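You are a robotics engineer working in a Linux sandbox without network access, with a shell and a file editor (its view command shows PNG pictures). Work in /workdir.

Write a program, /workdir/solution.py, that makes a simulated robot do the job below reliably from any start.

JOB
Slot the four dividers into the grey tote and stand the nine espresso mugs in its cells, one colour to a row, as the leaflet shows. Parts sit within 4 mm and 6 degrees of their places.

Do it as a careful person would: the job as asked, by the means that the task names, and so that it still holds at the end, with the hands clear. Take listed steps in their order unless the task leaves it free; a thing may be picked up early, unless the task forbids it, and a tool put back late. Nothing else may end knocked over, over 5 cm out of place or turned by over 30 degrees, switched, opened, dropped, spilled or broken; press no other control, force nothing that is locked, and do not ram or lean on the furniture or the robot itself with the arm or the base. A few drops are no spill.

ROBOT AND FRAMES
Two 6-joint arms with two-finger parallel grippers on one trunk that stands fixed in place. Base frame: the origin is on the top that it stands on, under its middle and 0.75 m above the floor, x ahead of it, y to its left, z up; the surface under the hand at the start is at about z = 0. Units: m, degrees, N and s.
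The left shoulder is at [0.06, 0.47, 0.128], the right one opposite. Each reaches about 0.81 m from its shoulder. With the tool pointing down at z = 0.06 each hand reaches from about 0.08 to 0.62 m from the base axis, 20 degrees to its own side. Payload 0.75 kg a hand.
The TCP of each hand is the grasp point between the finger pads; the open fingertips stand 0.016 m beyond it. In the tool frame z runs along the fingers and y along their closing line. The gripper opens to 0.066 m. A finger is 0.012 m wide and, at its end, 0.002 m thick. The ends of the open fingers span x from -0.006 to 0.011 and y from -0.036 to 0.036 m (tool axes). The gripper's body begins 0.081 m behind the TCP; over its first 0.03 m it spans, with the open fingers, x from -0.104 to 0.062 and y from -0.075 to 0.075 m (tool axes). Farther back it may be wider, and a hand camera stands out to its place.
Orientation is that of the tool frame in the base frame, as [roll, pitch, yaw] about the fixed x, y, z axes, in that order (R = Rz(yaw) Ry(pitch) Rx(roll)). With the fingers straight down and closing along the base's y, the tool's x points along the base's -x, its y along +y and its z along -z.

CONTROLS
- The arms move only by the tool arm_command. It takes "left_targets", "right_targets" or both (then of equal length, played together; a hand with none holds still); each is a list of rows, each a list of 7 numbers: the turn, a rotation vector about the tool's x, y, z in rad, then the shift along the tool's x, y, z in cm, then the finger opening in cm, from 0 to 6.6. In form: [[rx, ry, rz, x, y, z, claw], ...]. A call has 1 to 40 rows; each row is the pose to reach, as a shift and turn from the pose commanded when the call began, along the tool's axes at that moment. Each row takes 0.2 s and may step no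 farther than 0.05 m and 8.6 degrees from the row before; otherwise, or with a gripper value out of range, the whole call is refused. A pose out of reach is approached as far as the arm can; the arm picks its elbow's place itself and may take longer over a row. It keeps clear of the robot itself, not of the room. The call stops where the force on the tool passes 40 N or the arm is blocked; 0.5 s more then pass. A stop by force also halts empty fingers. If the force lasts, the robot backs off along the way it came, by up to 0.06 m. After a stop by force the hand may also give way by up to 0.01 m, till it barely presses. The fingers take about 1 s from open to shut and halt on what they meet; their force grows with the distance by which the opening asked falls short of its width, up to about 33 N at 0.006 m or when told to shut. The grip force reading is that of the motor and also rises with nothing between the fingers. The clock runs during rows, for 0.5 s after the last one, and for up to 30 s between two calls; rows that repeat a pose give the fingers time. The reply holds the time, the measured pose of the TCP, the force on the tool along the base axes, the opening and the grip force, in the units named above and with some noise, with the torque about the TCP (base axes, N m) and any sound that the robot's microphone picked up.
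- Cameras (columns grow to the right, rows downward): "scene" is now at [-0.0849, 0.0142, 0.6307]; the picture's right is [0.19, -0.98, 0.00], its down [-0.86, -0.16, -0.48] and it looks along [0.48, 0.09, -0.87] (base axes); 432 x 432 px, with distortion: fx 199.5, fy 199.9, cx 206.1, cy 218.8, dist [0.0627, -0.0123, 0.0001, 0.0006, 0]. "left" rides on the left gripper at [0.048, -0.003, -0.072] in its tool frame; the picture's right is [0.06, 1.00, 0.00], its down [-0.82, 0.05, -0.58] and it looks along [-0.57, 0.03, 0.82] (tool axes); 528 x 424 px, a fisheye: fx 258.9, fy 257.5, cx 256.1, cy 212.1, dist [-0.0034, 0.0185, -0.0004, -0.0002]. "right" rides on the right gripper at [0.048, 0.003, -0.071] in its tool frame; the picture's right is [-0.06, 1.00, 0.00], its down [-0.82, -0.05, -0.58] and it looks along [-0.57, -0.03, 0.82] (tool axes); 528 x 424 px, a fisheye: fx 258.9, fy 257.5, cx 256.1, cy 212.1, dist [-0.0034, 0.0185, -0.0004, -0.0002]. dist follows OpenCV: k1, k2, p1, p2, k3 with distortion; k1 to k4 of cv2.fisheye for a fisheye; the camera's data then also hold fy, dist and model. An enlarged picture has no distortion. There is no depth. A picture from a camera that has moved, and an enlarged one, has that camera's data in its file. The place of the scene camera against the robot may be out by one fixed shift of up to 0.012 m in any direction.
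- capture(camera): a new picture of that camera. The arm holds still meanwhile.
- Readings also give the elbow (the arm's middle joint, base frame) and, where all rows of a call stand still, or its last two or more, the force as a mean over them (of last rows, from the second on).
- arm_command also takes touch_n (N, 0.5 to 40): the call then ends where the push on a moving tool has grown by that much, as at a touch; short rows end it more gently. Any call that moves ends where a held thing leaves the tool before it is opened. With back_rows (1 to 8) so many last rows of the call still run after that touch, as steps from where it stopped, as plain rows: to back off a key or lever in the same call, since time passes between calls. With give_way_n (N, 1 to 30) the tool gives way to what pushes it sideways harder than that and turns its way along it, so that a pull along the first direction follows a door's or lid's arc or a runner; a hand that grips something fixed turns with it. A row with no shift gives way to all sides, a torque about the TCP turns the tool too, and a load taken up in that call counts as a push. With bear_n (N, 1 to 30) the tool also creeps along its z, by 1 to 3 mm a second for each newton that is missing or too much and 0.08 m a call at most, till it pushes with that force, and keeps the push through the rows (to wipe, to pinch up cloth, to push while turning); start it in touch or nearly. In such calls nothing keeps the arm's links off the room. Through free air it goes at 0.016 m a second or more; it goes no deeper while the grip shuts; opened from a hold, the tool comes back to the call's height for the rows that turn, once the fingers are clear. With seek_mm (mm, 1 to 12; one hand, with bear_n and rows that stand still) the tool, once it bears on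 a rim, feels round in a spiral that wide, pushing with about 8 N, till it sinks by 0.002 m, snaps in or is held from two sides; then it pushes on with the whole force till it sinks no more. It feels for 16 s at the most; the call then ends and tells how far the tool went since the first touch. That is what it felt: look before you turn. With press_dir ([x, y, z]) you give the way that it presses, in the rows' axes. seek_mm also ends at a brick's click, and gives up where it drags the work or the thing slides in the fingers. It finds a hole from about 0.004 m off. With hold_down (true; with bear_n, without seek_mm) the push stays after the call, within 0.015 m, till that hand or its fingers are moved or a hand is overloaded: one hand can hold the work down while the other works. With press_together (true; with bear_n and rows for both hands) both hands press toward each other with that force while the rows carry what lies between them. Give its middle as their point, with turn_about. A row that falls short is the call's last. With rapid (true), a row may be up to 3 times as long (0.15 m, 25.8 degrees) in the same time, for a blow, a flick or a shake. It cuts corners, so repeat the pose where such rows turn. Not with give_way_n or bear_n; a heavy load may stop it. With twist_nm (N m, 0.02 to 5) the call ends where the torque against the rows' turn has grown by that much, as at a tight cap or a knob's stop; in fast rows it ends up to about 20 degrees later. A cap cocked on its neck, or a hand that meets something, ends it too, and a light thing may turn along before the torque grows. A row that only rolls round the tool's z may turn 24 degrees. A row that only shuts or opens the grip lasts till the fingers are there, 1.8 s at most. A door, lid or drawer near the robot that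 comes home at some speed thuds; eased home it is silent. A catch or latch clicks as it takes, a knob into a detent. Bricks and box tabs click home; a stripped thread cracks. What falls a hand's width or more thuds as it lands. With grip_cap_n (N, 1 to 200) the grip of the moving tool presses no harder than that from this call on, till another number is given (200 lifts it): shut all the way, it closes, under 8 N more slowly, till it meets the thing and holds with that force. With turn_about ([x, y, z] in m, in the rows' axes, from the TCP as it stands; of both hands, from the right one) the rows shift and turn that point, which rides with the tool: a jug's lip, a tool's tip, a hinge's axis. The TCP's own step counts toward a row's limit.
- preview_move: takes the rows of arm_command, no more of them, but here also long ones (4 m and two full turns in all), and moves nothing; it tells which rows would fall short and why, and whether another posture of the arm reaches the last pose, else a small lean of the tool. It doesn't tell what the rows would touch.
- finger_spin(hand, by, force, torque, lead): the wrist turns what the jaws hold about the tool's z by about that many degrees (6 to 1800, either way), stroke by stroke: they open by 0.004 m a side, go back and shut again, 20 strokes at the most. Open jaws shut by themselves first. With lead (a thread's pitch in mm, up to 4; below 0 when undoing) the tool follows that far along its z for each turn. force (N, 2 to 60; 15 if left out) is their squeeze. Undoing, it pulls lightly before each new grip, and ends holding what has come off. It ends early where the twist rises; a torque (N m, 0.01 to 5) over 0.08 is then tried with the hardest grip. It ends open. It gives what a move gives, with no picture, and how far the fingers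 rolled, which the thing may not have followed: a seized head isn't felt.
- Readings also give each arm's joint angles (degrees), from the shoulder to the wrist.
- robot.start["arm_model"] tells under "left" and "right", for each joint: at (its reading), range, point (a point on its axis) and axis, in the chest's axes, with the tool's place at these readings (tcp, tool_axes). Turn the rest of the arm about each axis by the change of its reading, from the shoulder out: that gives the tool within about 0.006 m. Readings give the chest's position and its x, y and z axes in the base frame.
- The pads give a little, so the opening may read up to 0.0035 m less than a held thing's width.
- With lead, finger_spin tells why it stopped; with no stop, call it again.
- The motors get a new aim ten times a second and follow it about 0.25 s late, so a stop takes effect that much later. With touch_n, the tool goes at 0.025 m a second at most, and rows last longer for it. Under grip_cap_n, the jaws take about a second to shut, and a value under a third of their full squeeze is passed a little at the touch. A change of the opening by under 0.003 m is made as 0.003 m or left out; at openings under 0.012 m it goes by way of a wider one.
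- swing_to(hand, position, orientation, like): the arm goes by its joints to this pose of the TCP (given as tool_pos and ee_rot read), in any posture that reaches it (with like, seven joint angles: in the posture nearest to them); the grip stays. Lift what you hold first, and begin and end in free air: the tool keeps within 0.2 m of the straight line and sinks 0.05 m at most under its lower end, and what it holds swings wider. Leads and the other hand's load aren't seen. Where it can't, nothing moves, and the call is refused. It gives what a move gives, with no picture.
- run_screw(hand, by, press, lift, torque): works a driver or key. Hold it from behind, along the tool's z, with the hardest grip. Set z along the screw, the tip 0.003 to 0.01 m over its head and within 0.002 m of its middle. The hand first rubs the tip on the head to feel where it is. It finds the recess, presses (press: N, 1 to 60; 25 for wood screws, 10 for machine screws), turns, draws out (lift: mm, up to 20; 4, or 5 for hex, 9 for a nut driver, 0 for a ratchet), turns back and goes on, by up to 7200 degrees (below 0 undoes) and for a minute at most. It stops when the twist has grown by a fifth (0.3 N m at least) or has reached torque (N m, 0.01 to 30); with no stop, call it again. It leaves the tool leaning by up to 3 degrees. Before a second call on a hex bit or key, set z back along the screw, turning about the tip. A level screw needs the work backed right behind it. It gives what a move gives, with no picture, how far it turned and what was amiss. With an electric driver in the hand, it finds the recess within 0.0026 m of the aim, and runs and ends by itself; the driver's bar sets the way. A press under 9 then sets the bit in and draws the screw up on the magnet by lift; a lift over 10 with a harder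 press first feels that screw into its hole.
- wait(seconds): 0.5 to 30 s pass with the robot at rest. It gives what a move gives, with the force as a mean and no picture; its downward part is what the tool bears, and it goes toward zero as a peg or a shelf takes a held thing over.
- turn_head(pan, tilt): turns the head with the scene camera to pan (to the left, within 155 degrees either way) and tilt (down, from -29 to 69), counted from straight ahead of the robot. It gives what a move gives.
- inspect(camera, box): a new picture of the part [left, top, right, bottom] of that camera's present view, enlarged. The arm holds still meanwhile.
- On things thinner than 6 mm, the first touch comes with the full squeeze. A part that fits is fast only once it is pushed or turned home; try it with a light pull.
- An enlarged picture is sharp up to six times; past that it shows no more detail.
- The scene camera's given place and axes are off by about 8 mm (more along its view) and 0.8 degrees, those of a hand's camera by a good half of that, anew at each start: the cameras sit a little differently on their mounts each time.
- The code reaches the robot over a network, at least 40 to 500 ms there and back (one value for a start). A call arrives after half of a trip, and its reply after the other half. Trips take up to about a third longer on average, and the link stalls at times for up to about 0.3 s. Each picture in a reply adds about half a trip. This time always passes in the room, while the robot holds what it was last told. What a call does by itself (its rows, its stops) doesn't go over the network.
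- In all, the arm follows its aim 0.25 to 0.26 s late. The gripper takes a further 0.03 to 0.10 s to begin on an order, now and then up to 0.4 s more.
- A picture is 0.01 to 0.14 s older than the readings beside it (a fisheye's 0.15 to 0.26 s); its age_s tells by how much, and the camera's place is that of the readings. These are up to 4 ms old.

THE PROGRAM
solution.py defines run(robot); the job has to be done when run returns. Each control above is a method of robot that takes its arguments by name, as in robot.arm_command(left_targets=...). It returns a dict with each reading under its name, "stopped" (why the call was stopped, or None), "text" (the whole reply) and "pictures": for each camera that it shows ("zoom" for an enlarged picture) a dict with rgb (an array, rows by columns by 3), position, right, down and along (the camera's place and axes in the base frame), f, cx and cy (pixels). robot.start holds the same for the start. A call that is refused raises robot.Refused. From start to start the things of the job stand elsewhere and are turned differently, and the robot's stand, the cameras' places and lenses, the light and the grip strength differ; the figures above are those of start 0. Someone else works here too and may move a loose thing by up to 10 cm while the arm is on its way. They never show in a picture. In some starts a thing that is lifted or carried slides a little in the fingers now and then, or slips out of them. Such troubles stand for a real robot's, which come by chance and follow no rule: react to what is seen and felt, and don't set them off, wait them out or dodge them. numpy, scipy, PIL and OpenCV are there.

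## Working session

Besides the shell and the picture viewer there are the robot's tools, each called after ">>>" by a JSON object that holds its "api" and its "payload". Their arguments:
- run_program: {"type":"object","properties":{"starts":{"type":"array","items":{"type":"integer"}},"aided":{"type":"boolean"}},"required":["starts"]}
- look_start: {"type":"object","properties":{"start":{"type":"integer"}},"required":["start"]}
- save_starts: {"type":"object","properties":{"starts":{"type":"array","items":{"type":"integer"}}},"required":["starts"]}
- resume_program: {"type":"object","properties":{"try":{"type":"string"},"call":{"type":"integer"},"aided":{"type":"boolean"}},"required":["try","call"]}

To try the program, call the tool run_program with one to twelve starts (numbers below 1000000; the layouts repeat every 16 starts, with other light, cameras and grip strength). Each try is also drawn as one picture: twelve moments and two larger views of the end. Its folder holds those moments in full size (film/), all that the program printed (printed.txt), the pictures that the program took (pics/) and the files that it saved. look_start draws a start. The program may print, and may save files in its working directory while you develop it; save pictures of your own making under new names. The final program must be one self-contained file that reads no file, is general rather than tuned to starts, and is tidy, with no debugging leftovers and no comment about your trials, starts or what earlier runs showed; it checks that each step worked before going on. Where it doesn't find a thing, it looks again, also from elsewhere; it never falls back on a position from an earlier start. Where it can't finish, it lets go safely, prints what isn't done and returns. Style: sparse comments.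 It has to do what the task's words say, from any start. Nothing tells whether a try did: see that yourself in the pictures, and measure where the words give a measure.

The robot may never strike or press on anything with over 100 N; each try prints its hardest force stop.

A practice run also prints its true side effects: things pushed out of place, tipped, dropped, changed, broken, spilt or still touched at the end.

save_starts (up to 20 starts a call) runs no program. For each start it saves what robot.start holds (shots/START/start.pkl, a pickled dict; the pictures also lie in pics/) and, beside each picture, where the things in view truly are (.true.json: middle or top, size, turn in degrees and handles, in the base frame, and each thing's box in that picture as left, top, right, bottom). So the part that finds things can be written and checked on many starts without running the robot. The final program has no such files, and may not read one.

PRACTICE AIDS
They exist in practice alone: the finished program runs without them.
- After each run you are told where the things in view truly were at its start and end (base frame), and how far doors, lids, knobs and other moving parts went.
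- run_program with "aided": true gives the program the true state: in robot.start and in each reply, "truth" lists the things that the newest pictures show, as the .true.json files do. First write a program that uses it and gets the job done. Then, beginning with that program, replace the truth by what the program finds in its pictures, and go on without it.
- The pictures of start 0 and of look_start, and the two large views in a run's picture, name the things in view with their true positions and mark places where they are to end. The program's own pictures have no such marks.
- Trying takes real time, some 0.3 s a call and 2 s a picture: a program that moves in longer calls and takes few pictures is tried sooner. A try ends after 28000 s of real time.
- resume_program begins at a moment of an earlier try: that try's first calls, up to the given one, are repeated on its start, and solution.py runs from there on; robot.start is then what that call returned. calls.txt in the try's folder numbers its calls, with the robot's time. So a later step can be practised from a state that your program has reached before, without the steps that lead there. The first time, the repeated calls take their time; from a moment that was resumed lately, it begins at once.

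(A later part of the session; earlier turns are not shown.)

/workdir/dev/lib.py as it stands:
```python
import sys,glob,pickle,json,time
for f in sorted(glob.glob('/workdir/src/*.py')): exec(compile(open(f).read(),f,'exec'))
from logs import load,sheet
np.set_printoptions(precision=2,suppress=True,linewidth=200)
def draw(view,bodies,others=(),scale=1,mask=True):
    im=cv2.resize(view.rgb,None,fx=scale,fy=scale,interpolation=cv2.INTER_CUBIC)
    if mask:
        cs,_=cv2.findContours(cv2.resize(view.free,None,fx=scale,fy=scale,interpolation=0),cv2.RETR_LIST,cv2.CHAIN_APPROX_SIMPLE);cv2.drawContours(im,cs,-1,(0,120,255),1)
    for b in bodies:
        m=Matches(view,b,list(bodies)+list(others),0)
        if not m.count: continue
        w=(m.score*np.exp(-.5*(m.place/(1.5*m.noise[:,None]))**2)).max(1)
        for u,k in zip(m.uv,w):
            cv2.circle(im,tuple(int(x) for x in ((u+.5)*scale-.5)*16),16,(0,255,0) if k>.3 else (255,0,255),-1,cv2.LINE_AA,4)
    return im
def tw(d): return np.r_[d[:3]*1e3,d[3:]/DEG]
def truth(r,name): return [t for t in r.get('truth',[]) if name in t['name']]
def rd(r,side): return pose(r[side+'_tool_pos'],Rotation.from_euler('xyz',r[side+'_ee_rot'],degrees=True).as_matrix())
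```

```bash
cd /workdir && cat src/a_core.py src/b_fit.py
```

```text
"""Slots four dividers into the tote, then stands nine mugs in its cells."""
from collections import namedtuple

import cv2
import numpy as np
from scipy.spatial.transform import Rotation

X, Y, Z = np.eye(3)
DEG = np.pi / 180

# Tote frame: origin under its middle, x along the long side, y towards the blue row.
TOTE = np.array([.245, .227, .056])
WALL, FLOOR = .004, .006
PITCH = np.array([.080, .074])
ROWS = (('blue', 1), ('yellow', 0), ('red', -1))
MUG_OFFSET, HANDLE_TURN = np.array([-.0038, -.0031]), 39.5 * DEG

# Divider frame: origin at the middle of its top edge, x along it.
LENGTH = {'long': .235, 'short': .217}
BOARD_T, BOARD_H, RACK_TOP = .003, .046, .051

# Mug frame: origin at the middle of its rim, x towards the handle.
MUG_R, MUG_H = .028, .060


def rot(v):
    return cv2.Rodrigues(np.array(v, float))[0]


def rotvec(R):
    return Rotation.from_matrix(R).as_rotvec()


def pose(p=(0, 0, 0), R=np.eye(3)):
    T = np.eye(4)
    T[:3, :3], T[:3, 3] = R, p
    return T


def flat(x, y, z, yaw=0.):
    return pose((x, y, z), rot(Z * yaw))


def inv(T):
    return pose(-T[:3, :3].T @ T[:3, 3], T[:3, :3].T)


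def apply(T, P):
    return np.asarray(P) @ T[:3, :3].T + T[:3, 3]


def nudged(T, twist):
    return pose(T[:3, 3] + twist[:3], rot(twist[3:]) @ T[:3, :3])


def raised(T, dz):
    return pose(T[:3, 3] + Z * dz, T[:3, :3])


def gap(A, B):
    """The shift and turn, in base axes, that take pose A to pose B."""
    return np.r_[B[:3, 3] - A[:3, 3], rotvec(B[:3, :3] @ A[:3, :3].T)]


def yaw_of(T):
    return np.arctan2(T[1, 0], T[0, 0])


def wrap(a, period=2 * np.pi):
    return (a + period / 2) % period - period / 2


def norm(v):
    return np.linalg.norm(v, axis=-1)


def unit(v):
    return v / np.maximum(norm(v), 1e-12)[..., None]


def lattice(low, high, counts=(2, 2, 2)):
    ticks = [np.linspace(*span) for span in zip(low, high, counts)]
    return np.stack(np.meshgrid(*ticks), -1).reshape(-1, 3)


def outside_box(P, low, high):
    d = np.maximum(np.asarray(low) - P, P - high)
    return norm(np.maximum(d, 0)) + np.minimum(d.max(-1), 0)


def spread(shift, turn, axes=np.eye(3)):
    """Square root of a pose covariance from deviations (m, degrees) along the given axes."""
    s = np.r_[np.broadcast_to(shift, 3), np.broadcast_to(turn, 3) * DEG]
    return (np.kron(np.eye(2), axes) * s)[:, s > 0]


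class Body:
    """A pose to be fitted: a guess and the square root of its covariance."""

    def __init__(self, T, root=np.zeros((6, 0)), shape=None):
        self.shape = shape
        self.reset(T, root)

    def reset(self, T, root=np.zeros((6, 0))):
        self.T, self.guess, self.root = T.copy(), T.copy(), root
        self.cov = root @ root.T
        return self


class View(Body):
    """A picture and the pose of the camera that took it."""

    def __init__(self, pic):
        axes = Rotation.from_matrix(np.array([pic['right'], pic['down'], pic['along']]).T)
        super().__init__(pose(pic['position'], axes.as_matrix()))
        self.told = self.T.copy()
        self.rgb = np.asarray(pic['rgb'])
        self.log = np.log(cv2.GaussianBlur(self.rgb.astype(np.float32), (0, 0), .6) + 12)
        self.focal = np.array([pic['f'], pic.get('fy', pic['f'])])
        self.centre = np.array([pic['cx'], pic['cy']]) - .5
        self.fisheye = pic.get('model') == 'fisheye'
        self.dist = np.asarray(pic.get('dist', np.zeros(5)))
        h, w = self.rgb.shape[:2]
        self.free = np.zeros((h, w), np.uint8)
        self.free[2:-2, 2:-2] = 1
        if self.fisheye:
            v, u = np.mgrid[:h, :w]
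            self.free[np.hypot(u - self.centre[0], v - self.centre[1]) > 1.06 * self.focal[0]] = 0

    def lens(self, C):
        k = self.dist
        if self.fisheye:
            r = np.maximum(norm(C[..., :2]), 1e-9)
            t = np.minimum(np.arctan2(r, C[..., 2]), 1.7)
            xy = C[..., :2] * (t * np.polyval([*k[::-1], 1], t * t) / r)[..., None]
        else:
            xy = C[..., :2] / np.maximum(C[..., 2:], 1e-3)
            r2 = np.minimum((xy ** 2).sum(-1, keepdims=True), 4)
            xy = xy * (1 + k[0] * r2 + k[1] * r2 ** 2 + 2 * (xy @ k[[3, 2]])[..., None]) + r2 * k[[3, 2]]
        return xy * self.focal + self.centre

    def project(self, P):
        return self.lens(apply(inv(self.T), P))

    def sample(self, image, uv):
        m = np.clip(uv, -9, 9999).astype(np.float32).reshape(-1, uv.shape[-2], 2)
        out = cv2.remap(image, m, None, cv2.INTER_LINEAR)
        return out.reshape(uv.shape[:-1] + image.shape[2:])

    def block(self, corners, margin):
        """Marks the picture of a convex solid as hidden."""
        C = apply(inv(self.T), corners)
        t = np.linspace(0, 1, 9)[:, None, None, None]
        C = (C[None, :, None] * t + C[None, None] * (1 - t)).reshape(-1, 3)
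        C = C[C[:, 2] > .003]
        if len(C):
            hull = cv2.convexHull(np.clip(self.lens(C), -5000, 5000).astype(np.int32))
            cv2.fillConvexPoly(self.free, hull, 0)
            cv2.polylines(self.free, [hull], True, 0, 2 * margin)


# Cues: how log red, green and blue change on leaving a shape across its outline.
BLUISH = np.array([1., 0, -1])
BROWNISH = -BLUISH
BRIGHT = -np.ones(3) / 3
WHITISH = np.array([0, -.3, -.7])
DARK = -BRIGHT
ANY = np.zeros(3)


def edge(P, along, out, cue, radius=0., weight=1.):
    """Edge samples as rows: point, direction, outward side, cue, rounding radius, weight."""
    rows = np.empty((len(P), 14))
    rows[:, :3], rows[:, 3:6], rows[:, 6:9], rows[:, 9:12] = P, along, out, cue
    rows[:, 12], rows[:, 13] = radius, weight
    return rows


def line(a, b, out, cue, radius=0., weight=1., step=.006):
    a, b = np.asarray(a, float), np.asarray(b, float)
    n = max(2, int(norm(b - a) / step))
    return edge(a + (b - a) * (np.arange(n)[:, None] + .5) / n, unit(b - a), out, cue, radius, weight)


def behind_box(eye, P, low, high):
    d = eye - P
    d[np.abs(d) < 1e-9] = 1e-9
    a, b = (np.asarray(low) - P) / d, (np.asarray(high) - P) / d
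    enter, leave = np.minimum(a, b).max(1), np.maximum(a, b).min(1)
    return (enter < leave) & (leave > .003 / norm(d)) & (enter < 1)


def hidden(eye, P, bodies):
    """Which of these points lie behind one of the bodies."""
    backs = [(body.shape, inv(body.T)) for body in bodies]
    return np.any([np.zeros(len(P), bool)] + [shape.hides(apply(T, eye), apply(T, P)) for shape, T in backs], 0)


def room_at(P, bodies):
    """The distance from each of these points to the nearest of the bodies."""
    return np.min([body.shape.distance(apply(inv(body.T), P)) for body in bodies], 0)


class Matches:
    """Image edges found across the outline of one body in one view."""

    def __init__(self, view, body, others, reach):
        self.view, self.body = view, body
        eye = view.T[:3, 3]
        E = body.shape.edges(apply(inv(body.T), eye))
        P, R = apply(body.T, E[:, :3]), body.T[:3, :3]
        along, ray = E[:, 3:6] @ R.T, unit(P - eye)
        side = unit(np.cross(along, ray))
        side *= np.sign((side * (E[:, 6:9] @ R.T)).sum(1))[:, None]
        P = P + side * E[:, 12:13]
        uv = view.project(P)
        keep = view.sample(view.free, uv) > 0
        keep &= ((P - eye) @ view.T[:3, 2] > .01) & (norm(np.cross(along, ray)) > .2)
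        keep &= ~hidden(eye, P, [other for other in others if other is not body])
        P, E, uv, along, side = (a[keep] for a in (P, E, uv, along, side))
        self.count, self.P, self.uv, self.weight = len(P), P, uv, E[:, 13]
        if not self.count:
            return
        D = np.stack([(view.project(P + 1e-5 * a) - uv) / 1e-5 for a in np.eye(3)], -1)
        tangent = unit(np.einsum('nij,nj->ni', D, along))
        normal = tangent[:, ::-1] * [1, -1]
        normal *= np.sign(np.einsum('ni,nij,nj->n', normal, D, side))[:, None]
        g = np.einsum('ni,nij->nj', normal, D)
        self.normal = normal
        self.jac = {body: np.c_[g, np.cross(P - body.T[:3, 3], g)] @ body.root,
                    view: -np.c_[g, np.cross(P - eye, g)] @ view.root}
        self.noise = np.hypot(.45, .00025 * norm(g))
        sway = np.sqrt(sum((j ** 2).sum(1) for j in self.jac.values()))
        span = int(np.clip(reach * sway.max() + 4 * self.noise.max(), 5, 70))
        steps = np.arange(-span - 2, span + 3)
        grid = uv[:, None] + steps[:, None] * normal[:, None]
        profile = sum(view.sample(view.log, grid + k * tangent[:, None]) for k in (-1.5, 0, 1.5)) / 3
        slope = profile[:, 2:] - profile[:, :-2]
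        cue = E[:, 9:12]
        slope = np.where(cue.any(1)[:, None], np.einsum('nsc,nc->ns', slope, cue), norm(slope) / 1.7)
        a, b, c = slope[:, :-2], slope[:, 1:-1], slope[:, 2:]
        peak = (b > a) & (b >= c) & (b > .02) & (view.sample(view.free, grid[:, 2:-2]) > 0)
        score = np.where(peak, b * b / (b * b + .08 ** 2), 0)
        place = steps[2:-2] + (a - c) / np.minimum(2 * (a - 2 * b + c), -1e-9) * peak
        best = np.argsort(-score, 1)[:, :6]
        self.score, self.place = np.take_along_axis(score, best, 1), np.take_along_axis(place, best, 1)


def align(pairs, others=(), starts=60):
    """Fits the poses of views and bodies to image edges; gives each pair's (share matched, samples)."""
    movers = list(dict.fromkeys(b for pair in pairs for b in pair))
    cuts = np.cumsum([0] + [b.root.shape[1] for b in movers])
    part = {b: slice(i, j) for b, i, j in zip(movers, cuts, cuts[1:])}
    solids = list(dict.fromkeys([body for _, body in pairs] + list(others)))
    n, rng = cuts[-1], np.random.default_rng(0)
    z = np.zeros(n)
    result = {pair: (0., 0) for pair in pairs}
    for b in movers:
        b.T = b.guess.copy()
    for reach, tries in ((3., starts), (.5, starts // 3), (0, 1), (0, 1)):
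        found = [m for m in (Matches(*pair, solids, reach) for pair in pairs) if m.count]
        if not found:
            break
        J = np.zeros((sum(m.count for m in found), n))
        ends = np.cumsum([0] + [m.count for m in found])
        for m, i, j in zip(found, ends, ends[1:]):
            for b, block in m.jac.items():
                J[i:j, part[b]] = block
        place, score, noise, weight = (np.concatenate([getattr(m, k) for m in found])
                                       for k in ('place', 'score', 'noise', 'weight'))
        dz = rng.normal(size=(tries * 12, n)) * reach / 3
        dz[0] = 0

        def fitness(dz, blur):
            r = place - (dz @ J.T)[..., None]
            w = score * np.exp(-.5 * (r / blur[:, None]) ** 2)
            return w.max(2) @ weight - ((z + dz) ** 2).sum(1), r, w

        wide = reach * norm(J) / 10
        dz = dz[np.argsort(-fitness(dz, 2 * noise + wide)[0])[:tries]] if tries > 1 else dz[:1]
        for k in (1, 1, .7, .5, .35, .2, .1, 0, 0):
            blur = 1.5 * noise + k * (wide + noise)
            _, r, w = fitness(dz, blur)
            w *= (weight / blur ** 2)[:, None] / (w.sum(2, keepdims=True) + .15)
            H = (J.T * w.sum(2)[:, None]) @ J + np.eye(n)
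            dz = dz + np.linalg.solve(H, ((w * r).sum(2) @ J - z - dz)[..., None])[..., 0]
        value, _, w = fitness(dz, 1.5 * noise)
        k = np.argmax(value)
        z = z + dz[k]
        cov = np.linalg.inv(H[k])
        for b in movers:
            b.T = nudged(b.guess, b.root @ z[part[b]])
            b.cov = b.root @ cov[part[b], part[b]] @ b.root.T
        result = {pair: (0., 0) for pair in pairs}
        for m, i, j in zip(found, ends, ends[1:]):
            result[m.view, m.body] = (np.average(w[k, i:j].max(1), weights=m.weight), m.count)
    return result
```

```bash
cd /workdir && cat src/e_world.py
```

```text
class Part(Body):
    """A mug or a divider; seat is its pose in the tote once it stands there."""

    def __init__(self, T, kind):
        self.kind, self.board, self.fallen = kind, kind in LENGTH, T[2, 2] < .5
        self.wide, self.narrow = (.022, .016) if self.board else (OPEN, OPEN if self.fallen else .0605)
        self.seat, self.origin, self.missed = None, None, 0
        super().__init__(T, shape=BoardShape(kind) if self.board else MugShape('rings', 'sides' if self.fallen else 'handle'))

    def fits(self, width):
        return .0006 < width < .005 if self.board else .051 < width < (.062 if self.fallen else .059)

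    def loosen(self, shift, turn):
        return self.reset(self.T, spread(shift, turn, np.eye(3) if self.fallen else self.T[:3, :3]))


def surprise(body):
    """Squared distance of a fitted pose from its guess, in deviations."""
    return (np.linalg.lstsq(body.root, gap(body.guess, body.T), rcond=None)[0] ** 2).sum()


def apart(A, B, points):
    """How far these points of a thing lie apart in two of its poses."""
    return norm(apply(A, points) - apply(B, points)).max()


class World:
    """The things on the table, as the cameras have last shown them."""
    TILES = [np.array([x, y, 0]) for y in (.07, .39, -.25) for x in (.48, .13)]
    RIM = lattice(TOTE * [-.5, -.5, 1], TOTE * [.5, .5, 1], (2, 2, 1))

    def __init__(self, robot, arms):
        self.robot, self.arms = robot, arms
        self.scene = View(robot.start['pictures']['scene'])
        self.tote = self.leaflet = None
        self.parts = []

    def things(self, *but):
        return [b for b in (self.tote, self.leaflet, *self.parts) if b and b not in but]

    def loose(self, kind):
        return [p for p in self.parts if p.kind == kind and p.seat is None]

    def lacks(self, kind):
        return sum(p.kind == kind for p in self.parts) < (2 if kind in LENGTH else 3)

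    def forget(self, *parts):
        self.parts = [p for p in self.parts if p not in parts]

    def in_tote(self, point, margin=0.):
        return (np.abs(apply(inv(self.tote.T), point)[:2]) < TOTE[:2] / 2 + margin).all()

    def clearance(self, arm, q, opening=None, but=None):
        """The least distance from the arm and its load to the table, wall, next workplaces, camera post and things."""
        P, radius = arm.cloud(q, opening)
        post = np.c_[P[:, 0] + .15 * P[:, 2], P[:, 1]]
        beside = np.where(radius > 0, np.maximum(.56 - np.abs(P[:, 1]), P[:, 2] - .085), 1)
        gaps = [P[:, 2], .75 - P[:, 0], beside, norm(post) - np.where(P[:, 2] < .05, .055, .04)]
        gaps += [room_at(P, [thing]) for thing in self.things(but, arm.load)]
        return min((np.min(gaps, 0) - radius).min(), arm.own_room(q, opening))

    def zoom(self, centre, half):
        """An enlarged scene picture of a square on the table, with the arms masked."""
        uv = self.scene.project(np.r_[centre[:2], 0] + lattice((-half, -half, 0), (half, half, .07)))
        size = np.array(self.scene.rgb.shape[1::-1])
        side = min(np.ptp(uv, axis=0).max(), size.min() - 1)
        low = np.clip((uv.min(0) + uv.max(0) - side) / 2, 0, size - 1 - side)
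        reply = self.robot.inspect(camera='scene', box=[int(v) for v in (*low, *(low + side))])
        return self.masked(View(reply['pictures']['zoom']).reset(self.scene.T), self.arms)

    def masked(self, view, arms):
        for arm in arms:
            for solid in arm.solids():
                view.block(solid, 4)
        return view

    def look(self, arm):
        return self.masked(arm.look(), [a for a in self.arms if a is not arm])

    def best_outline(self, view, shape, centre, half, yaws, root):
        found = [(0., None)]
        for T in spot_outline(view, shape, centre, half, yaws):
            body = Body(T, spread([.008, .008, 0], [0, 0, 3]), shape)
            view.reset(self.scene.T, root)
            share, count = align([(view, body)], self.things(self.tote), 30)[view, body]
            found.append((share * min(1, count / 50), body))
        return max(found, key=lambda f: f[0])

    def find_tote(self):
        """Finds the tote, and from its known size corrects the scene camera's height and tilt."""
        for pan in (None, 0, 20, -20):
            if pan is not None:
                self.robot.turn_head(pan=pan, tilt=55)
                self.scene = View(self.robot.capture(camera='scene')['pictures']['scene'])
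            root = spread([.008, .008, .018], .8, self.scene.T[:3, :3])
            centre, yaws = np.array([.33, 0]), np.arange(-135, 45, 5) * DEG
            share, tote = self.best_outline(self.zoom(centre, .36), ToteShape(), centre, .26, yaws, root)
            if share < .5:
                continue
            view = self.zoom(tote.T[:3, 3], .17).reset(self.scene.T, root)
            tote.reset(tote.T, spread([.01, .01, 0], [0, 0, 2]))
            if align([(view, tote)], starts=200)[view, tote][0] > .6:
                self.scene.reset(view.T)
                self.tote = tote.reset(tote.T)
                return
        raise Trouble('the tote is not to be seen')

    def find_leaflet(self):
        view = self.masked(View(self.robot.capture(camera='scene')['pictures']['scene']).reset(self.scene.T), self.arms)
        share, leaflet = self.best_outline(view, LeafletShape(), np.array([.52, 0]), .2,
                                           np.arange(-24, 25, 4) * DEG, spread(.002, .2))
        if share > .45:
            self.leaflet = leaflet

    def tote_at_rest(self, view=None):
        """Measures the tote anew and tells whether it is where it last was."""
        tote, before = self.tote, self.tote.T
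        view = view or self.zoom(before[:3, 3], .16)
        tote.reset(before, spread([.003, .003, 0], [0, 0, 1]))
        share, count = align([(view, tote)], self.things(), 30)[view, tote]
        if count < 25 and (share > .5 or count < 10):
            tote.T = before
        elif share < .6:
            yaws = yaw_of(before) + np.arange(-30, 31, 5) * DEG
            parts, self.parts = self.parts, [a.load for a in self.arms if a.load]
            share, found = self.best_outline(self.zoom(before[:3, 3], .28), tote.shape, before[:2, 3], .13, yaws,
                                             np.zeros((6, 0)))
            self.parts = parts
            if share < .4:
                tote.reset(before)
                raise Trouble('lost sight of the tote')
            tote.T = found.T
        still = apart(tote.T, before, self.RIM) < .0015
        tote.reset(before if still else tote.T)
        for part in self.parts:
            if part.seat is not None:
                part.reset(tote.T @ part.seat)
        if not still:
            for arm in self.arms:
                arm.doubt_place()
        return still

    def await_tote(self):
        for _ in range(12):
            if self.tote_at_rest():
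                return
            self.robot.wait(seconds=1)
        raise Trouble('the tote does not come to rest')

    def turn_handle(self, view, mug):
        votes = handle_votes(view, mug, self.things())
        votes = sum(np.roll(votes, k) * np.exp(-.5 * (k / 1.2) ** 2) for k in range(-3, 4)) / 3
        unseen = sum(np.roll(votes, k) for k in range(-10, 11)) / 200
        turns = wrap(np.arange(90) * 4 * DEG)
        turn = turns[np.argmax(votes + unseen + .02 * np.cos(turns))]
        if abs(turn) > 6 * DEG:
            mug.reset(mug.T @ flat(0, 0, 0, turn))

    def in_plain_view(self, view, mug):
        rim = apply(mug.T, ring(12) * MUG_R)
        return view.sample(view.free, view.project(rim)).all() and not hidden(view.T[:3, 3], rim, self.things(mug)).any()

    def confirm_mug(self, view, point, colour, close):
        """The standing mug whose rim was spotted at this point, if there is one."""
        if self.leaflet and room_at(point[None], [self.leaflet])[0] < .02:
            return None
        eye, height = view.T[:3, 3], MUG_H + FLOOR * self.in_tote(point)
        rim = Body(flat(*point[:2], height), spread([.003, .003, .006 * close], 0), MugShape('rings'))
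        share = align([(view, rim)], starts=10)[view, rim][0]
        ray = rim.T[:3, 3] - eye
        point = eye + ray * (height - eye[2]) / ray[2]
        if share > .45 and (close or self.in_tote(point) or has_wall(view, point)):
            return Part(pose(point), colour)

    def find_mugs(self, view, centre, half, close=False):
        """Renews the loose mugs within a square of this view; only a close view corrects the known ones."""
        def inside(T, margin):
            return np.abs(T[:2, 3] - centre[:2]).max() < half + margin

        held, root = [arm.load for arm in self.arms], view.root
        known, seen, fresh = [p for p in self.parts if not (p.board or p.fallen)], [], []
        view.reset(view.T)
        for point, colour in spot_mugs(view, centre, half + .05):
            mug = self.confirm_mug(view, point, colour, close)
            if not mug:
                continue
            same = [p for p in known if p.kind == colour and norm((p.T - mug.T)[:2, 3]) < (.04 if close else .022)]
            if same:
                seen.append(same[0])
                if close and same[0].seat is None and same[0] not in held:
                    fresh.append(same[0].reset(flat(*mug.T[:3, 3], yaw_of(same[0].T))))
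            elif inside(mug.T, .015):
                fresh.append(mug)
                self.parts.append(mug)
        for mug in known:
            if mug in seen:
                mug.missed = 0
            elif mug.seat is None and mug not in held and inside(mug.T, 0) and self.in_plain_view(view, mug):
                mug.missed += 1
                if mug.missed > 1 or sum(p.kind == mug.kind for p in self.parts) > 3:
                    self.forget(mug)
        for mug in fresh:
            self.turn_handle(view, mug)
        view.reset(view.T, root)
        return seen + fresh

    def find_fallen(self, views, colour, centre, half):
        """Notes a mug that lies on its side within a square of these views."""
        for view in views:
            for mug in self.parts:
                if mug.kind == colour:
                    view.block(apply(mug.T, mug.shape.hull), 2)
        share, T = spot_fallen(views, colour, centre, half, self.things())
        if share > .3:
            self.parts.append(Part(T, colour))
            return self.parts[-1]

    def find_boards(self, view, centre, half):
        """The dividers that stand side by side in their rack within a square of this view."""
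        def fit(T):
            board = Part(T, board_kind(view, T)).loosen([.008, .002, 0], [0, 0, 1])
            share, count = align([(view, board)], [self.tote], 30)[view, board]
            return share * min(1, count / 60) / (.7 if board.kind == 'long' else 1), board

        view.reset(view.T)
        rough = [T for T in spot_boards(view, centre, half) if not self.in_tote(T[:3, 3], .008)]
        share, best = max(map(fit, rough), key=lambda f: f[0], default=(0, None))
        if share < .6:
            return []
        offsets = [inv(best.T) @ T for T in rough]
        rack = [fit(best.T @ pose(Y * D[1, 3])) for D in offsets
                if abs(D[1, 0]) < .1 and abs(D[0, 3]) < .1 and abs(D[1, 3]) < .13]
        return [board for share, board in rack if share > .43]

    def renew_mugs(self):
        for centre in self.TILES:
            self.find_mugs(self.zoom(centre, .21), centre, .18)

    def renew_boards(self):
        for centre in lattice((.36, -.25, 0), (.18, .39, 0), (2, 3, 1)):
            found = self.find_boards(self.zoom(centre, .2), centre, .21)
            if found:
                self.parts = found + [p for p in self.parts if not p.board or p.seat is not None]
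                return

    def survey(self, boards):
        self.forget(*(p for p in self.parts if p.fallen))
        self.await_tote()
        self.find_leaflet()
        for _ in range(2):
            self.renew_mugs()
        for colour, _ in ROWS:
            for centre in self.TILES:
                if self.lacks(colour):
                    self.find_fallen([self.zoom(centre, .21)], colour, centre, .18)
        if boards:
            self.renew_boards()
```

```bash
cd /workdir && sed -n 278,302p src/f_job.py; cat src/d_arm.py
```

```text
                if cost < .6:
                    return stop
                if cost < least:
                    least, best = cost, stop
        return best

    def direct(self, parts, seat, limit=np.inf):
        """The easiest carry of one of these parts straight into a seat."""
        tote, best = self.world.tote.T, None
        for part in sorted(parts, key=lambda p: norm((p.T - tote)[:2, 3])):
            for way in [seat, seat @ HALF_TURN] if part.board else [seat]:
                cost, arm, grip = self.hold(part, BOARD_GRIPS if part.board else PLACING_GRIPS,
                                            [(part.T, part.wide), (tote @ way, part.narrow)], limit)
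                if arm:
                    limit, best = cost - .1, Carry(part, arm, grip, way, None)
        return best

    def plan(self, parts, seat):
        """The next carry towards a seat; a mug may go by way of the table, to change the grip or the hand."""
        if parts[0].board:
            return self.direct(parts, seat)
        onward, taker, regrip = self.hold(parts[0], PLACING_GRIPS, [(self.world.tote.T @ seat, parts[0].narrow)])
        if not taker:
            return None
        picks = cheapest((*self.hold(p, PICKING_GRIPS, [(p.T, OPEN)]), p) for p in parts)
OPEN = .066
HAND = (((-.04, -.075, -.125), (.04, .075, -.081)), ((-.104, -.035, -.16), (0, .035, -.081)),
        ((0, -.025, -.11), (.068, .025, -.062)))
HAND_POINTS = np.vstack([lattice(*box, (3, 3, 2)) for box in HAND])


class Trouble(Exception):
    """A step that did not work out."""


def downward(heading, lean=0.):
    """Tool axes with x towards the heading and the fingers leaning that way from straight down."""
    return rot(Z * heading) @ rot(X * np.pi) @ rot(Y * lean)


def eased(n):
    """Shares of a move, slowing towards the end."""
    t = np.arange(1, int(n) + 1) / int(n)
    return t + t * t - t ** 3


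class Arm:
    """One arm, with a running estimate of how its true pose differs from its readings."""
    JOINTS = [0, 1, 3, 4, 5, 6]
    OFFSET, BASE, SAG, LOCAL, MOUNT = slice(0, 6), slice(6, 12), 12, slice(13, 19), slice(19, 25)
    DOUBT = np.r_[np.array([1, 1, 1.5, 2, 2, 2.5]) * DEG, .016, .014, .003, np.array([.3, .3, 1.1, .3]) * DEG,
                  .001, .001, .002, [.2 * DEG] * 3, .004, .003, .005, [.35 * DEG] * 3]
    # How far each joint rests from its command: by itself, by friction, per metre of lever, by friction under it.
    LAG = np.radians([[-.02, -.14, -.48, -.03, .08, -.02], [-.13, -.04, -.1, -.2, -.18, -.14],
                      [0, 2.7, 2.65, 9.7, 3.6, 6.8], [0, -1.6, -1.1, 0, 0, 0]])

    def __init__(self, robot, side):
        self.robot, self.side = robot, side
        start = robot.start
        model, chest = start['arm_model'][side], Z * start['chest position'][2]
        self.zero = np.radians(model['at'])[self.JOINTS]
        self.limits = np.radians(model['range'])[self.JOINTS]
        self.points = np.array(model['point'])[self.JOINTS] + chest
        self.axes = unit(np.array(model['axis'])[self.JOINTS])
        self.home = pose(model['tcp'] + chest, Rotation.from_matrix(np.array(model['tool_axes']).T).as_matrix())
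        self.shoulder = self.points[1]
        self.error, self.cov = np.zeros(25), np.diag(self.DOUBT ** 2)
        self.extra_lag, self.push = np.zeros((2, 6)), np.zeros(6)
        self.load, self.held = None, np.eye(4)
        self.q = self.zero
        self.read(start)
        self.command, self.opening = self.reading, OPEN
        self.mount = inv(self.reading) @ View(start['pictures'][side]).told
        self.synced = False

    def chain(self, q):
        T, axes, points = np.eye(4), [], []
        for axis, point, angle in zip(self.axes, self.points, q - self.zero):
            axes.append(T[:3, :3] @ axis)
            points.append(apply(T, point))
            R = rot(axis * angle)
            T = T @ pose(point - R @ point, R)
        T = T @ self.home
        return T, np.vstack([np.cross(axes, T[:3, 3] - np.array(points)).T, np.transpose(axes)]), np.array(points)

    def model(self, q):
        """True tool pose at these readings, and its derivative by the error terms."""
        e = self.error
        load = np.sin(q[1]) + .5 * np.sin(q[1] + q[2]) - .9
        T, J, _ = self.chain(q + e[self.OFFSET] + np.eye(6)[1] * load * e[self.SAG])
        base = np.eye(6)
        base[:3, 3:] = np.cross(np.eye(3), T[:3, 3]).T
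        T = nudged(T, base @ e[self.BASE] + e[self.LOCAL])
        return T, np.c_[J, base, J[:, 1] * load, np.eye(6), np.zeros((6, 6))]

    @property
    def tool(self):
        return self.model(self.q)[0]

    @property
    def camera(self):
        return nudged(self.mount, self.error[self.MOUNT])

    def solve(self, goal, q, forward=None):
        """Joint readings for a pose, or None where it is out of reach."""
        q = np.array(q, float)
        for _ in range(25):
            T, J = (forward or self.model)(q)[:2]
            miss, J = gap(T, goal), J[:, :6]
            if np.abs(miss).max() < 2e-5:
                return q
            step = np.linalg.solve(J.T @ J + 1e-6 * np.eye(6), J.T @ miss)
            q += step * min(1, .4 / np.abs(step).max())
        return None

    def posture(self, goal, margin=4 * DEG):
        """The elbow-up posture for a pose, or None where it is out of reach or near a joint's limit."""
        out = goal[:3, 3] - .2 * goal[:3, 2] - self.shoulder - self.error[self.BASE][:3]
        if norm(out) > .615:
            return None
        q = np.array([np.arctan2(out[1], out[0]) * self.axes[0, 2], 0, 90 * DEG, 0, 90 * DEG, 0])
        T, J, _ = self.chain(q)
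        q[5] = wrap(yaw_of(goal) - yaw_of(T)) * np.sign(J[5, 5])
        q = self.solve(goal, q)
        if q is None:
            return None
        q[5] = wrap(q[5])
        fits = (q > self.limits[:, 0] + margin).all() and (q < self.limits[:, 1] - margin).all()
        return q if fits and q[2] > 28 * DEG else None

    def read(self, reply):
        side, before = self.side, self.q
        axes = Rotation.from_euler('xyz', reply[side + '_ee_rot'], degrees=True).as_matrix()
        self.reading = pose(reply[side + '_tool_pos'], axes)
        self.width = reply[side + '_grip_width']
        rough = np.radians(reply[side + '_joint angles'])[self.JOINTS]
        q = self.solve(self.reading, rough, self.chain)
        self.q = rough if q is None or np.abs(q - rough).max() > 2 * DEG else q
        keep = np.exp(-norm(self.q - before) / .8)
        fade = np.ones(25)
        fade[self.LOCAL] = keep
        self.error = self.error * fade
        self.cov = self.cov * np.outer(fade, fade) + np.diag((1 - fade ** 2) * self.DOUBT ** 2)

    def aim(self, q, push=0):
        """The pose to command so that the joints come to rest at q after turning the way of push."""
        T, J, joints = self.chain(q)
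        lever = np.cross(T[:3, 3] - .12 * T[:3, 2] - joints, J[3:].T)[:, 2]
        weight = 1.09 if self.load and not self.load.board else 1
        rest, friction, sag, drag = self.LAG
        rest, friction = self.extra_lag + (rest + sag * lever * weight, friction + drag * np.abs(lever))
        return self.chain(q - rest - push * friction)[0]

    def resync(self):
        """Sets the commanded pose outright, since rows only count from it."""
        T = self.aim(self.q)
        angles = np.insert(np.degrees(self.q), 2, 0)
        try:
            self.read(self.robot.swing_to(
                hand=self.side, position=T[:3, 3].tolist(), like=angles.tolist(),
                orientation=Rotation.from_matrix(T[:3, :3]).as_euler('xyz', degrees=True).tolist()))
        except self.robot.Refused:
            return
        self.command, self.synced, self.push = T, True, np.zeros(6)

    def rows(self, poses):
        steps = [inv(self.command) @ T for T in poses]
        return [[*rotvec(D[:3, :3]).tolist(), *(D[:3, 3] * 100).tolist(), self.opening * 100] for D in steps]

    def send(self, poses, **options):
        for i in range(0, len(poses), 16):
            part = poses[i:i + 16]
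            reply = self.robot.arm_command(**{self.side + '_targets': self.rows(part)}, **options)
            self.command = part[-1]
            self.read(reply)
            if reply['stopped'] or 'short by' in reply['text']:
                self.command, self.synced = self.aim(self.q), False
                raise Trouble(f"{self.side} arm: {reply['stopped'] or 'fell short'}")

    def follow(self, path, hold=2, learn=True):
        """Moves through joint readings, leading each joint by the lag that its friction causes."""
        poses, last = [], self.q
        for q in path:
            self.push = np.where(np.abs(q - last) > 1e-6, np.clip(self.push + (q - last) / (.04 * DEG), -1, 1), 0)
            before = poses[-1] if poses else self.command
            d = gap(before, self.aim(q, self.push))
            n = int(max(norm(d[:3]) / .045, norm(d[3:]) / (8.3 * DEG))) + 1
            poses += [nudged(before, d * k / n) for k in range(1, n + 1)]
            last = q
        self.send(poses + poses[-1:] * hold)
        if learn:
            off = np.clip(self.q - last, -.8 * DEG, .8 * DEG) * (np.abs(self.push) == 1)
            self.extra_lag += (.12 * off, .04 * off * self.push)

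    def trace(self, poses):
        path = [self.q]
        for T in poses:
            path.append(self.solve(T, path[-1]))
            if path[-1] is None:
                raise Trouble(f'{self.side} arm: out of reach')
        return path[1:]

    def line(self, goal, step=.02, **options):
        """Moves the tool along a straight line, slowing towards the end."""
        start = self.tool
        d = gap(start, goal)
        shares = eased(max(norm(d[:3]) / step, norm(d[3:]) / (6 * DEG)) + 2)
        self.follow(self.trace([nudged(start, d * t) for t in shares]), **options)

    def approach(self, goal):
        """Comes to a pose from a little above, with a run-up in every joint so that none sticks short."""
        q = self.solve(goal, self.q)
        if q is None:
            raise Trouble(f'{self.side} arm: out of reach')
        above = self.solve(raised(goal, .02), q)
        run = np.ones(6) * 1e-9 if above is None else q - above
        run = np.where(np.abs(run) > .8 * DEG, run, .8 * DEG * np.sign(run))
        self.follow([self.q + (q - run - self.q) * t for t in eased(4 + norm(q - run - self.q) / (4 * DEG))],
                    hold=0, learn=False)
        self.follow([q - run * (1 - t) for t in eased(5)])

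    def links(self, q):
        """Points along the upper arm, forearm and wrist."""
        T, _, joints = self.chain(q)
        corners = [joints[1], joints[2], joints[4], T[:3, 3] - .15 * T[:3, 2]]
        return [np.linspace(a, b, n) + self.error[self.BASE][:3] for a, b, n in zip(corners, corners[1:], (6, 6, 2))]

    def cloud(self, q, opening=None):
        """Points and radii that cover the arm and what it holds."""
        T = self.model(q)[0]
        parts = [(apply(T, FingerShape(opening or self.width).cloud()), 0),
                 (apply(T, HAND_POINTS), .008),
                 (np.vstack(self.links(q)), .05)]
        if self.load:
            parts.append((apply(T @ self.held, self.load.shape.hull), 0))
        return np.vstack([P for P, _ in parts]), np.concatenate([np.full(len(P), r) for P, r in parts])

    def own_room(self, q, opening=None):
        """How far the commanded hand stays outside the zone that the robot keeps round the arm's base."""
        T = self.aim(q)
        fingers = FingerShape(opening or self.width).cloud()
        P = apply(T, np.vstack([fingers, HAND_POINTS]))
        P = np.c_[norm(P[:, :2] - self.shoulder[:2]), P[:, 2]]
        return min(outside_box(P[:len(fingers)], -1, (.115, .087)).min(), outside_box(P, -1, (.066, .22)).min())

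    def solids(self):
        """Convex solids that cover the arm in a picture."""
        T, cube = self.tool, lattice([-1] * 3, [1] * 3)
        hand = FingerShape(self.width).solids() + [lattice(*box) for box in HAND]
        return ([apply(T, P) for P in hand] + [self.shoulder + cube * [.05, .05, .04] - Z * .06]
                + [np.vstack([P[0] + .038 * cube, P[-1] + .038 * cube]) for P in self.links(self.q)])

    def grip(self, opening):
        self.opening = opening
        self.send([self.command])
        self.send([self.command] * 2)

    def look(self):
        """A picture from the hand camera, with its expected pose and the fingers masked."""
        view = View(self.robot.capture(camera=self.side)['pictures'][self.side])
        q = self.solve(view.told @ inv(self.mount), self.q, self.chain)
        self.q = self.q if q is None else q
        tool, A = self.model(self.q)
        T = tool @ self.camera
        A[:3] += np.cross(A[3:].T, T[:3, 3] - tool[:3, 3]).T
        A[:, self.MOUNT] = np.kron(np.eye(2), tool[:3, :3])
        noise = spread(.0003, .08)
        view.reset(T, np.linalg.cholesky(A @ self.cov @ A.T + noise @ noise.T))
        view.slope = A
        for solid in FingerShape(self.width).solids():
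            view.block(apply(tool, solid), 4)
        return view

    def learn(self, view):
        """Takes a fitted camera pose into the error estimate."""
        before = view.root @ view.root.T
        gain = self.cov @ view.slope.T @ np.linalg.inv(before)
        self.error = self.error + gain @ gap(view.guess, view.T)
        self.cov = self.cov - gain @ (before - view.cov) @ gain.T

    def doubt_place(self):
        self.cov[self.LOCAL, self.LOCAL] += np.diag(self.DOUBT[self.LOCAL] ** 2)

    def find_mount(self):
        """Finds where the camera sits on the hand from the outline of the open fingers."""
        self.read(self.robot.wait(seconds=1))
        view = View(self.robot.capture(camera=self.side)['pictures'][self.side])
        self.mount = inv(self.reading) @ view.told
        view.reset(self.mount, np.diag(self.DOUBT[self.MOUNT]))
        fingers = Body(np.eye(4), shape=FingerShape(OPEN))
        if align([(view, fingers)], starts=120)[view, fingers][0] < .65:
            return False
        view.slope = np.eye(25)[self.MOUNT]
        view.cov = view.cov + np.diag([.0003] * 3 + [0] * 3) ** 2
        self.learn(view)
        return True
```

```bash
cd /workdir && cat dev/tplan.py; cat dev/logwrap.py; ls; ls runs 2>/dev/null | tail -30
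```

```text
from lib import *
class R:
    def __init__(s,st): s.start=st
for i in map(int,sys.argv[1:]):
    st=pickle.load(open(f'../shots/{i}/start.pkl','rb'));tr=json.load(open(f'../shots/{i}/pics/000_scene.true.json'))['things']
    j=Job(R(st));w=j.world
    w.leaflet=Body(flat(.54,-.02,0),shape=LeafletShape())
    for t in tr:
        n=t['name'];c=np.array(t['centre']);y=t.get('yaw',0)*DEG
        if n=='grey tote': w.tote=Body(flat(*c[:2],0,y),shape=ToteShape())
        elif 'leaflet' in n: w.leaflet=Body(flat(c[0]-.0965,c[1],0,y+np.pi/2),shape=LeafletShape())
        elif 'divider' in n: w.parts.append(Part(flat(*c[:2],RACK_TOP,y),n.split()[0]))
        elif 'mug' in n: w.parts.append(Part(flat(*(c[:2]-.0085*np.array([np.cos(y),np.sin(y)])),MUG_H,y),n.split()[0]))
    out=[];t0=time.time()
    j.search=lambda k:None
    for kind,_ in STEPS:
        for n in range(8):
            if not j.open_places(kind): break
            try: k,c=j.next_carry(kind,j.open_places(kind))
            except Trouble as e: out.append(f'{kind}:FAIL');break
            g=c.grip;final=c.spot is None
            out.append('%s%d:%s%+.0f/%.0f%s%s'%(kind[0],k,c.arm.side[0].upper(),yaw_of(g)/DEG,np.arcsin(g[2,0])/DEG,'/%.0f'%(g[0,3]*1e3) if c.part.board and abs(g[0,3])>.008 else '','' if final else '>'))
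            c.part.reset(w.tote.T@c.seat if final else c.spot)
            j.filled={a:p for a,p in j.filled.items() if p is not c.part}
            if final: c.part.seat=c.seat;j.filled[kind,k]=c.part
    print(i,' '.join(out),'%.0fs'%(time.time()-t0))


class _Log:
    def __init__(self, robot):
        import pickle
        self._r, self._pk = robot, pickle
        self.start, self.Refused = robot.start, robot.Refused
        self._f = open('log.pkl', 'wb')
        self.npic, self.ncall, self.clock = 0, 0, 0
        self._put('start', {}, robot.start)

    def _put(self, name, kw, r):
        for p in (r.get('pictures') or {}).values():
            p['index'] = self.npic
            self.npic += 1
        self.clock = r.get('clock', self.clock)
        r = dict(r)
        r['pictures'] = {c: {k: v for k, v in p.items() if k != 'rgb'} for c, p in (r.get('pictures') or {}).items()}
        self._pk.dump((name, kw, r), self._f)
        self._f.flush()

    def note(self, name, **kw):
        self._put('note', dict(kw, name=name), {})

    def __getattr__(self, name):
        def call(**kw):
            self.ncall += 1
            try:
                r = getattr(self._r, name)(**kw)
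            except self.Refused as e:
                self._put('refused', dict(kw, name=name, why=str(e)), {})
                print('REFUSED', name, e)
                raise
            self._put(name, kw, r)
            return r
        return call


_run, _align, _vinit = run, align, View.__init__
np.set_printoptions(precision=1, suppress=True, linewidth=200)


def _tw(d):
    return np.r_[d[:3] * 1e3, d[3:] / DEG]


def run(robot):
    import sys, traceback, time
    global align
    log, real, t0 = _Log(robot), sys.stdout, time.time()
    sys.stdout = open('out.txt', 'w', buffering=1)
    count = [0]

    def vinit(self, pic):
        _vinit(self, pic)
        self.index = pic.get('index')
    View.__init__ = vinit

    def name(b):
        return f'v{b.index}' if isinstance(b, View) else getattr(b, 'kind', type(b.shape).__name__[:4])

    def align(pairs, others=(), starts=60):
        res = _align(pairs, others, starts)
        objs = list(dict.fromkeys([b for p in pairs for b in p] + list(others)))
        rec = [dict(name=name(b), T=b.T.copy(), guess=b.guess.copy(), root=b.root, index=getattr(b, 'index', None),
                    free=cv2.imencode('.png', b.free)[1] if isinstance(b, View) else None,
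                    shape=(type(b.shape).__name__, dict(vars(b.shape))) if b.shape else None) for b in objs]
        who = sys._getframe(1).f_code.co_name
        log.note('fit', n=count[0], who=who, objs=rec, pairs=[(objs.index(v), objs.index(b)) for v, b in pairs],
                 res=[res[p] for p in pairs], starts=starts)
        if who not in ('find_mugs', 'best_outline') and not (who == 'tote_at_rest' and norm(gap(pairs[0][1].guess, pairs[0][1].T)[:3]) < .0005 and res[pairs[0]][0] > .7):
            movers = [b for b in dict.fromkeys(b for p in pairs for b in p) if b.root.shape[1]]
            print(f'    #{count[0]} {who}', ' '.join(f'{name(v)}:' + ','.join(f'{name(b)[0]}{res[w, b][0] * 100:.0f}/{res[w, b][1]}' for w, b in pairs if w is v) for v in dict.fromkeys(p[0] for p in pairs)),
                  '|', ' '.join(f'{name(b)}({norm(gap(b.guess, b.T)[:3]) * 1e3:.1f} {norm(gap(b.guess, b.T)[3:]) / DEG:.1f})' for b in movers))
        count[0] += 1
        return res

    def trace(cls, fn):
        inner = getattr(cls, fn)

        def outer(self, *a, **k):
            t = time.process_time()
            if fn == 'follow':
                before = self.q.copy()
            if fn not in ('next_carry', 'astray', 'approach', 'miss', 'verify', 'follow', 'await_tote', 'release', 'tote_at_rest', 'find_fallen'):
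                print(f'[{log.ncall} t={log.clock:.0f}] {fn}', *[getattr(x, 'side', None) or getattr(x, 'kind', None) or (x if isinstance(x, (str, int)) else '') for x in a])
            try:
                r = inner(self, *a, **k)
            except Trouble as e:
                if not hasattr(e, 'seen'):
                    e.seen = True
                    print(f'TROUBLE [{log.ncall}]', e)
                    real.write(f'[{log.ncall}] {fn}: {str(e)[:70]}\n')
                raise
            if fn == 'follow':
                log.note('lag', side=self.side, q=self.q, want=a[0][-1], aim=self.solve(self.command, self.q, self.chain), push=self.push, before=before, load=self.load and self.load.kind, learn=k.get('learn', True), hold=k.get('hold', 2), who=sys._getframe(1).f_code.co_name)
            if fn == 'tote_at_rest' and not r:
                print(f'  [{log.ncall}] tote now', self.tote.T[:2, 3] * 1e3, f'{yaw_of(self.tote.T) / DEG:.1f}')
            if fn == 'next_carry':
                c = r[1]
                g = c.grip
                print(f'[{log.ncall} t={log.clock:.0f}] PLAN', c.part.kind, r[0], c.part.T[:2, 3] * 1e3, f'{yaw_of(c.part.T) / DEG:.0f}', c.arm.side, 'turn %.0f lean %.0f shift %.0f' % (yaw_of(g) / DEG, np.arcsin(g[2, 0]) / DEG, g[0, 3] * 1e3), 'final' if c.spot is None else f'stage {c.spot[:2, 3] * 1e3}' + ' lying' * int(c.spot[2, 2] < .5) + ' fallen' * int(c.part.fallen), f'{time.process_time() - t:.1f}s')
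            if fn == 'miss':
                h = a[0].shape.hull
                print('  miss', '%.0f' % (a[2] * 1e3), (r[np.lexsort((h[:, 0], h[:, 2]))[[0, 11]]].ravel() if a[0].board else np.r_[r[:8].mean(0), r[8:16].mean(0), r[-1]]) * 1e3)
            if fn == 'astray' and sys._getframe(1).f_code.co_name != 'verify':
                print('  astray %.2f' % r, _tw(gap(np.eye(4), inv(self.world.tote.T @ a[1]) @ a[0].T)))
            if fn == 'verify':
                print('  VERIFY', a[0].kind, r, _tw(gap(a[1], inv(self.world.tote.T) @ a[0].T)))
            if fn == 'find_fallen' and r:
                print('  FALLEN', r.kind, [v.index for v in a[0]], apply(r.T, -Z * .03)[:2] * 1e3, 'heading %.0f roll %.0f' % (np.arctan2(r.T[1, 2], r.T[0, 2]) / DEG, np.arctan2(-r.T[2, 1], -r.T[2, 0]) / DEG))
            if fn == 'approach':
                print('  approach', _tw(gap(self.tool, a[0])))
            if fn == 'survey':
                print('  parts', ' '.join('%s(%.0f,%.0f,%.0f)' % (p.kind[0], *p.T[:2, 3] * 1e3, yaw_of(p.T) / DEG) for p in self.parts if p.seat is None))
            if fn in ('survey', 'verify', 'fetch'):
                w = getattr(self, 'world', self)
                log.note('world', fn=fn, tote=w.tote.T, parts=[(p.kind, p.T, p.seat) for p in w.parts], leaflet=w.leaflet and w.leaflet.T)
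            return r
        setattr(cls, fn, outer)
    for cls, fns in ((Job, 'calibrate fetch put_in set_down put_back release verify clear_hands next_carry astray miss search study check_all'), (World, 'survey await_tote tote_at_rest find_fallen'), (Arm, 'approach follow')):
        for fn in fns.split():
            trace(cls, fn)
    try:
        _run(log)
    except Exception:
        traceback.print_exc(file=sys.stdout)
        real.write(traceback.format_exc()[-500:])
    sys.stdout.close()
    sys.stdout = real
    print(open('out.txt').read().splitlines()[-1], f'| calls {log.ncall} pics {log.npic} t {log.clock:.0f} real {time.time() - t0:.0f}')
__pycache__
dev
pics
runs
shots
solution.py
src
start0
tmp
015_start8
015_start9
016_start17
016_start18
016_start20
016_start23
017_start32
017_start33
017_start34
017_start35
017_start36
017_start37
017_start38
017_start39
017_start44
017_start45
017_start46
017_start47
018_start48
018_start50
018_start51
018_start53
018_start54
018_start55
018_start56
018_start57
018_start58
018_start59
018_start60
018_start62
```

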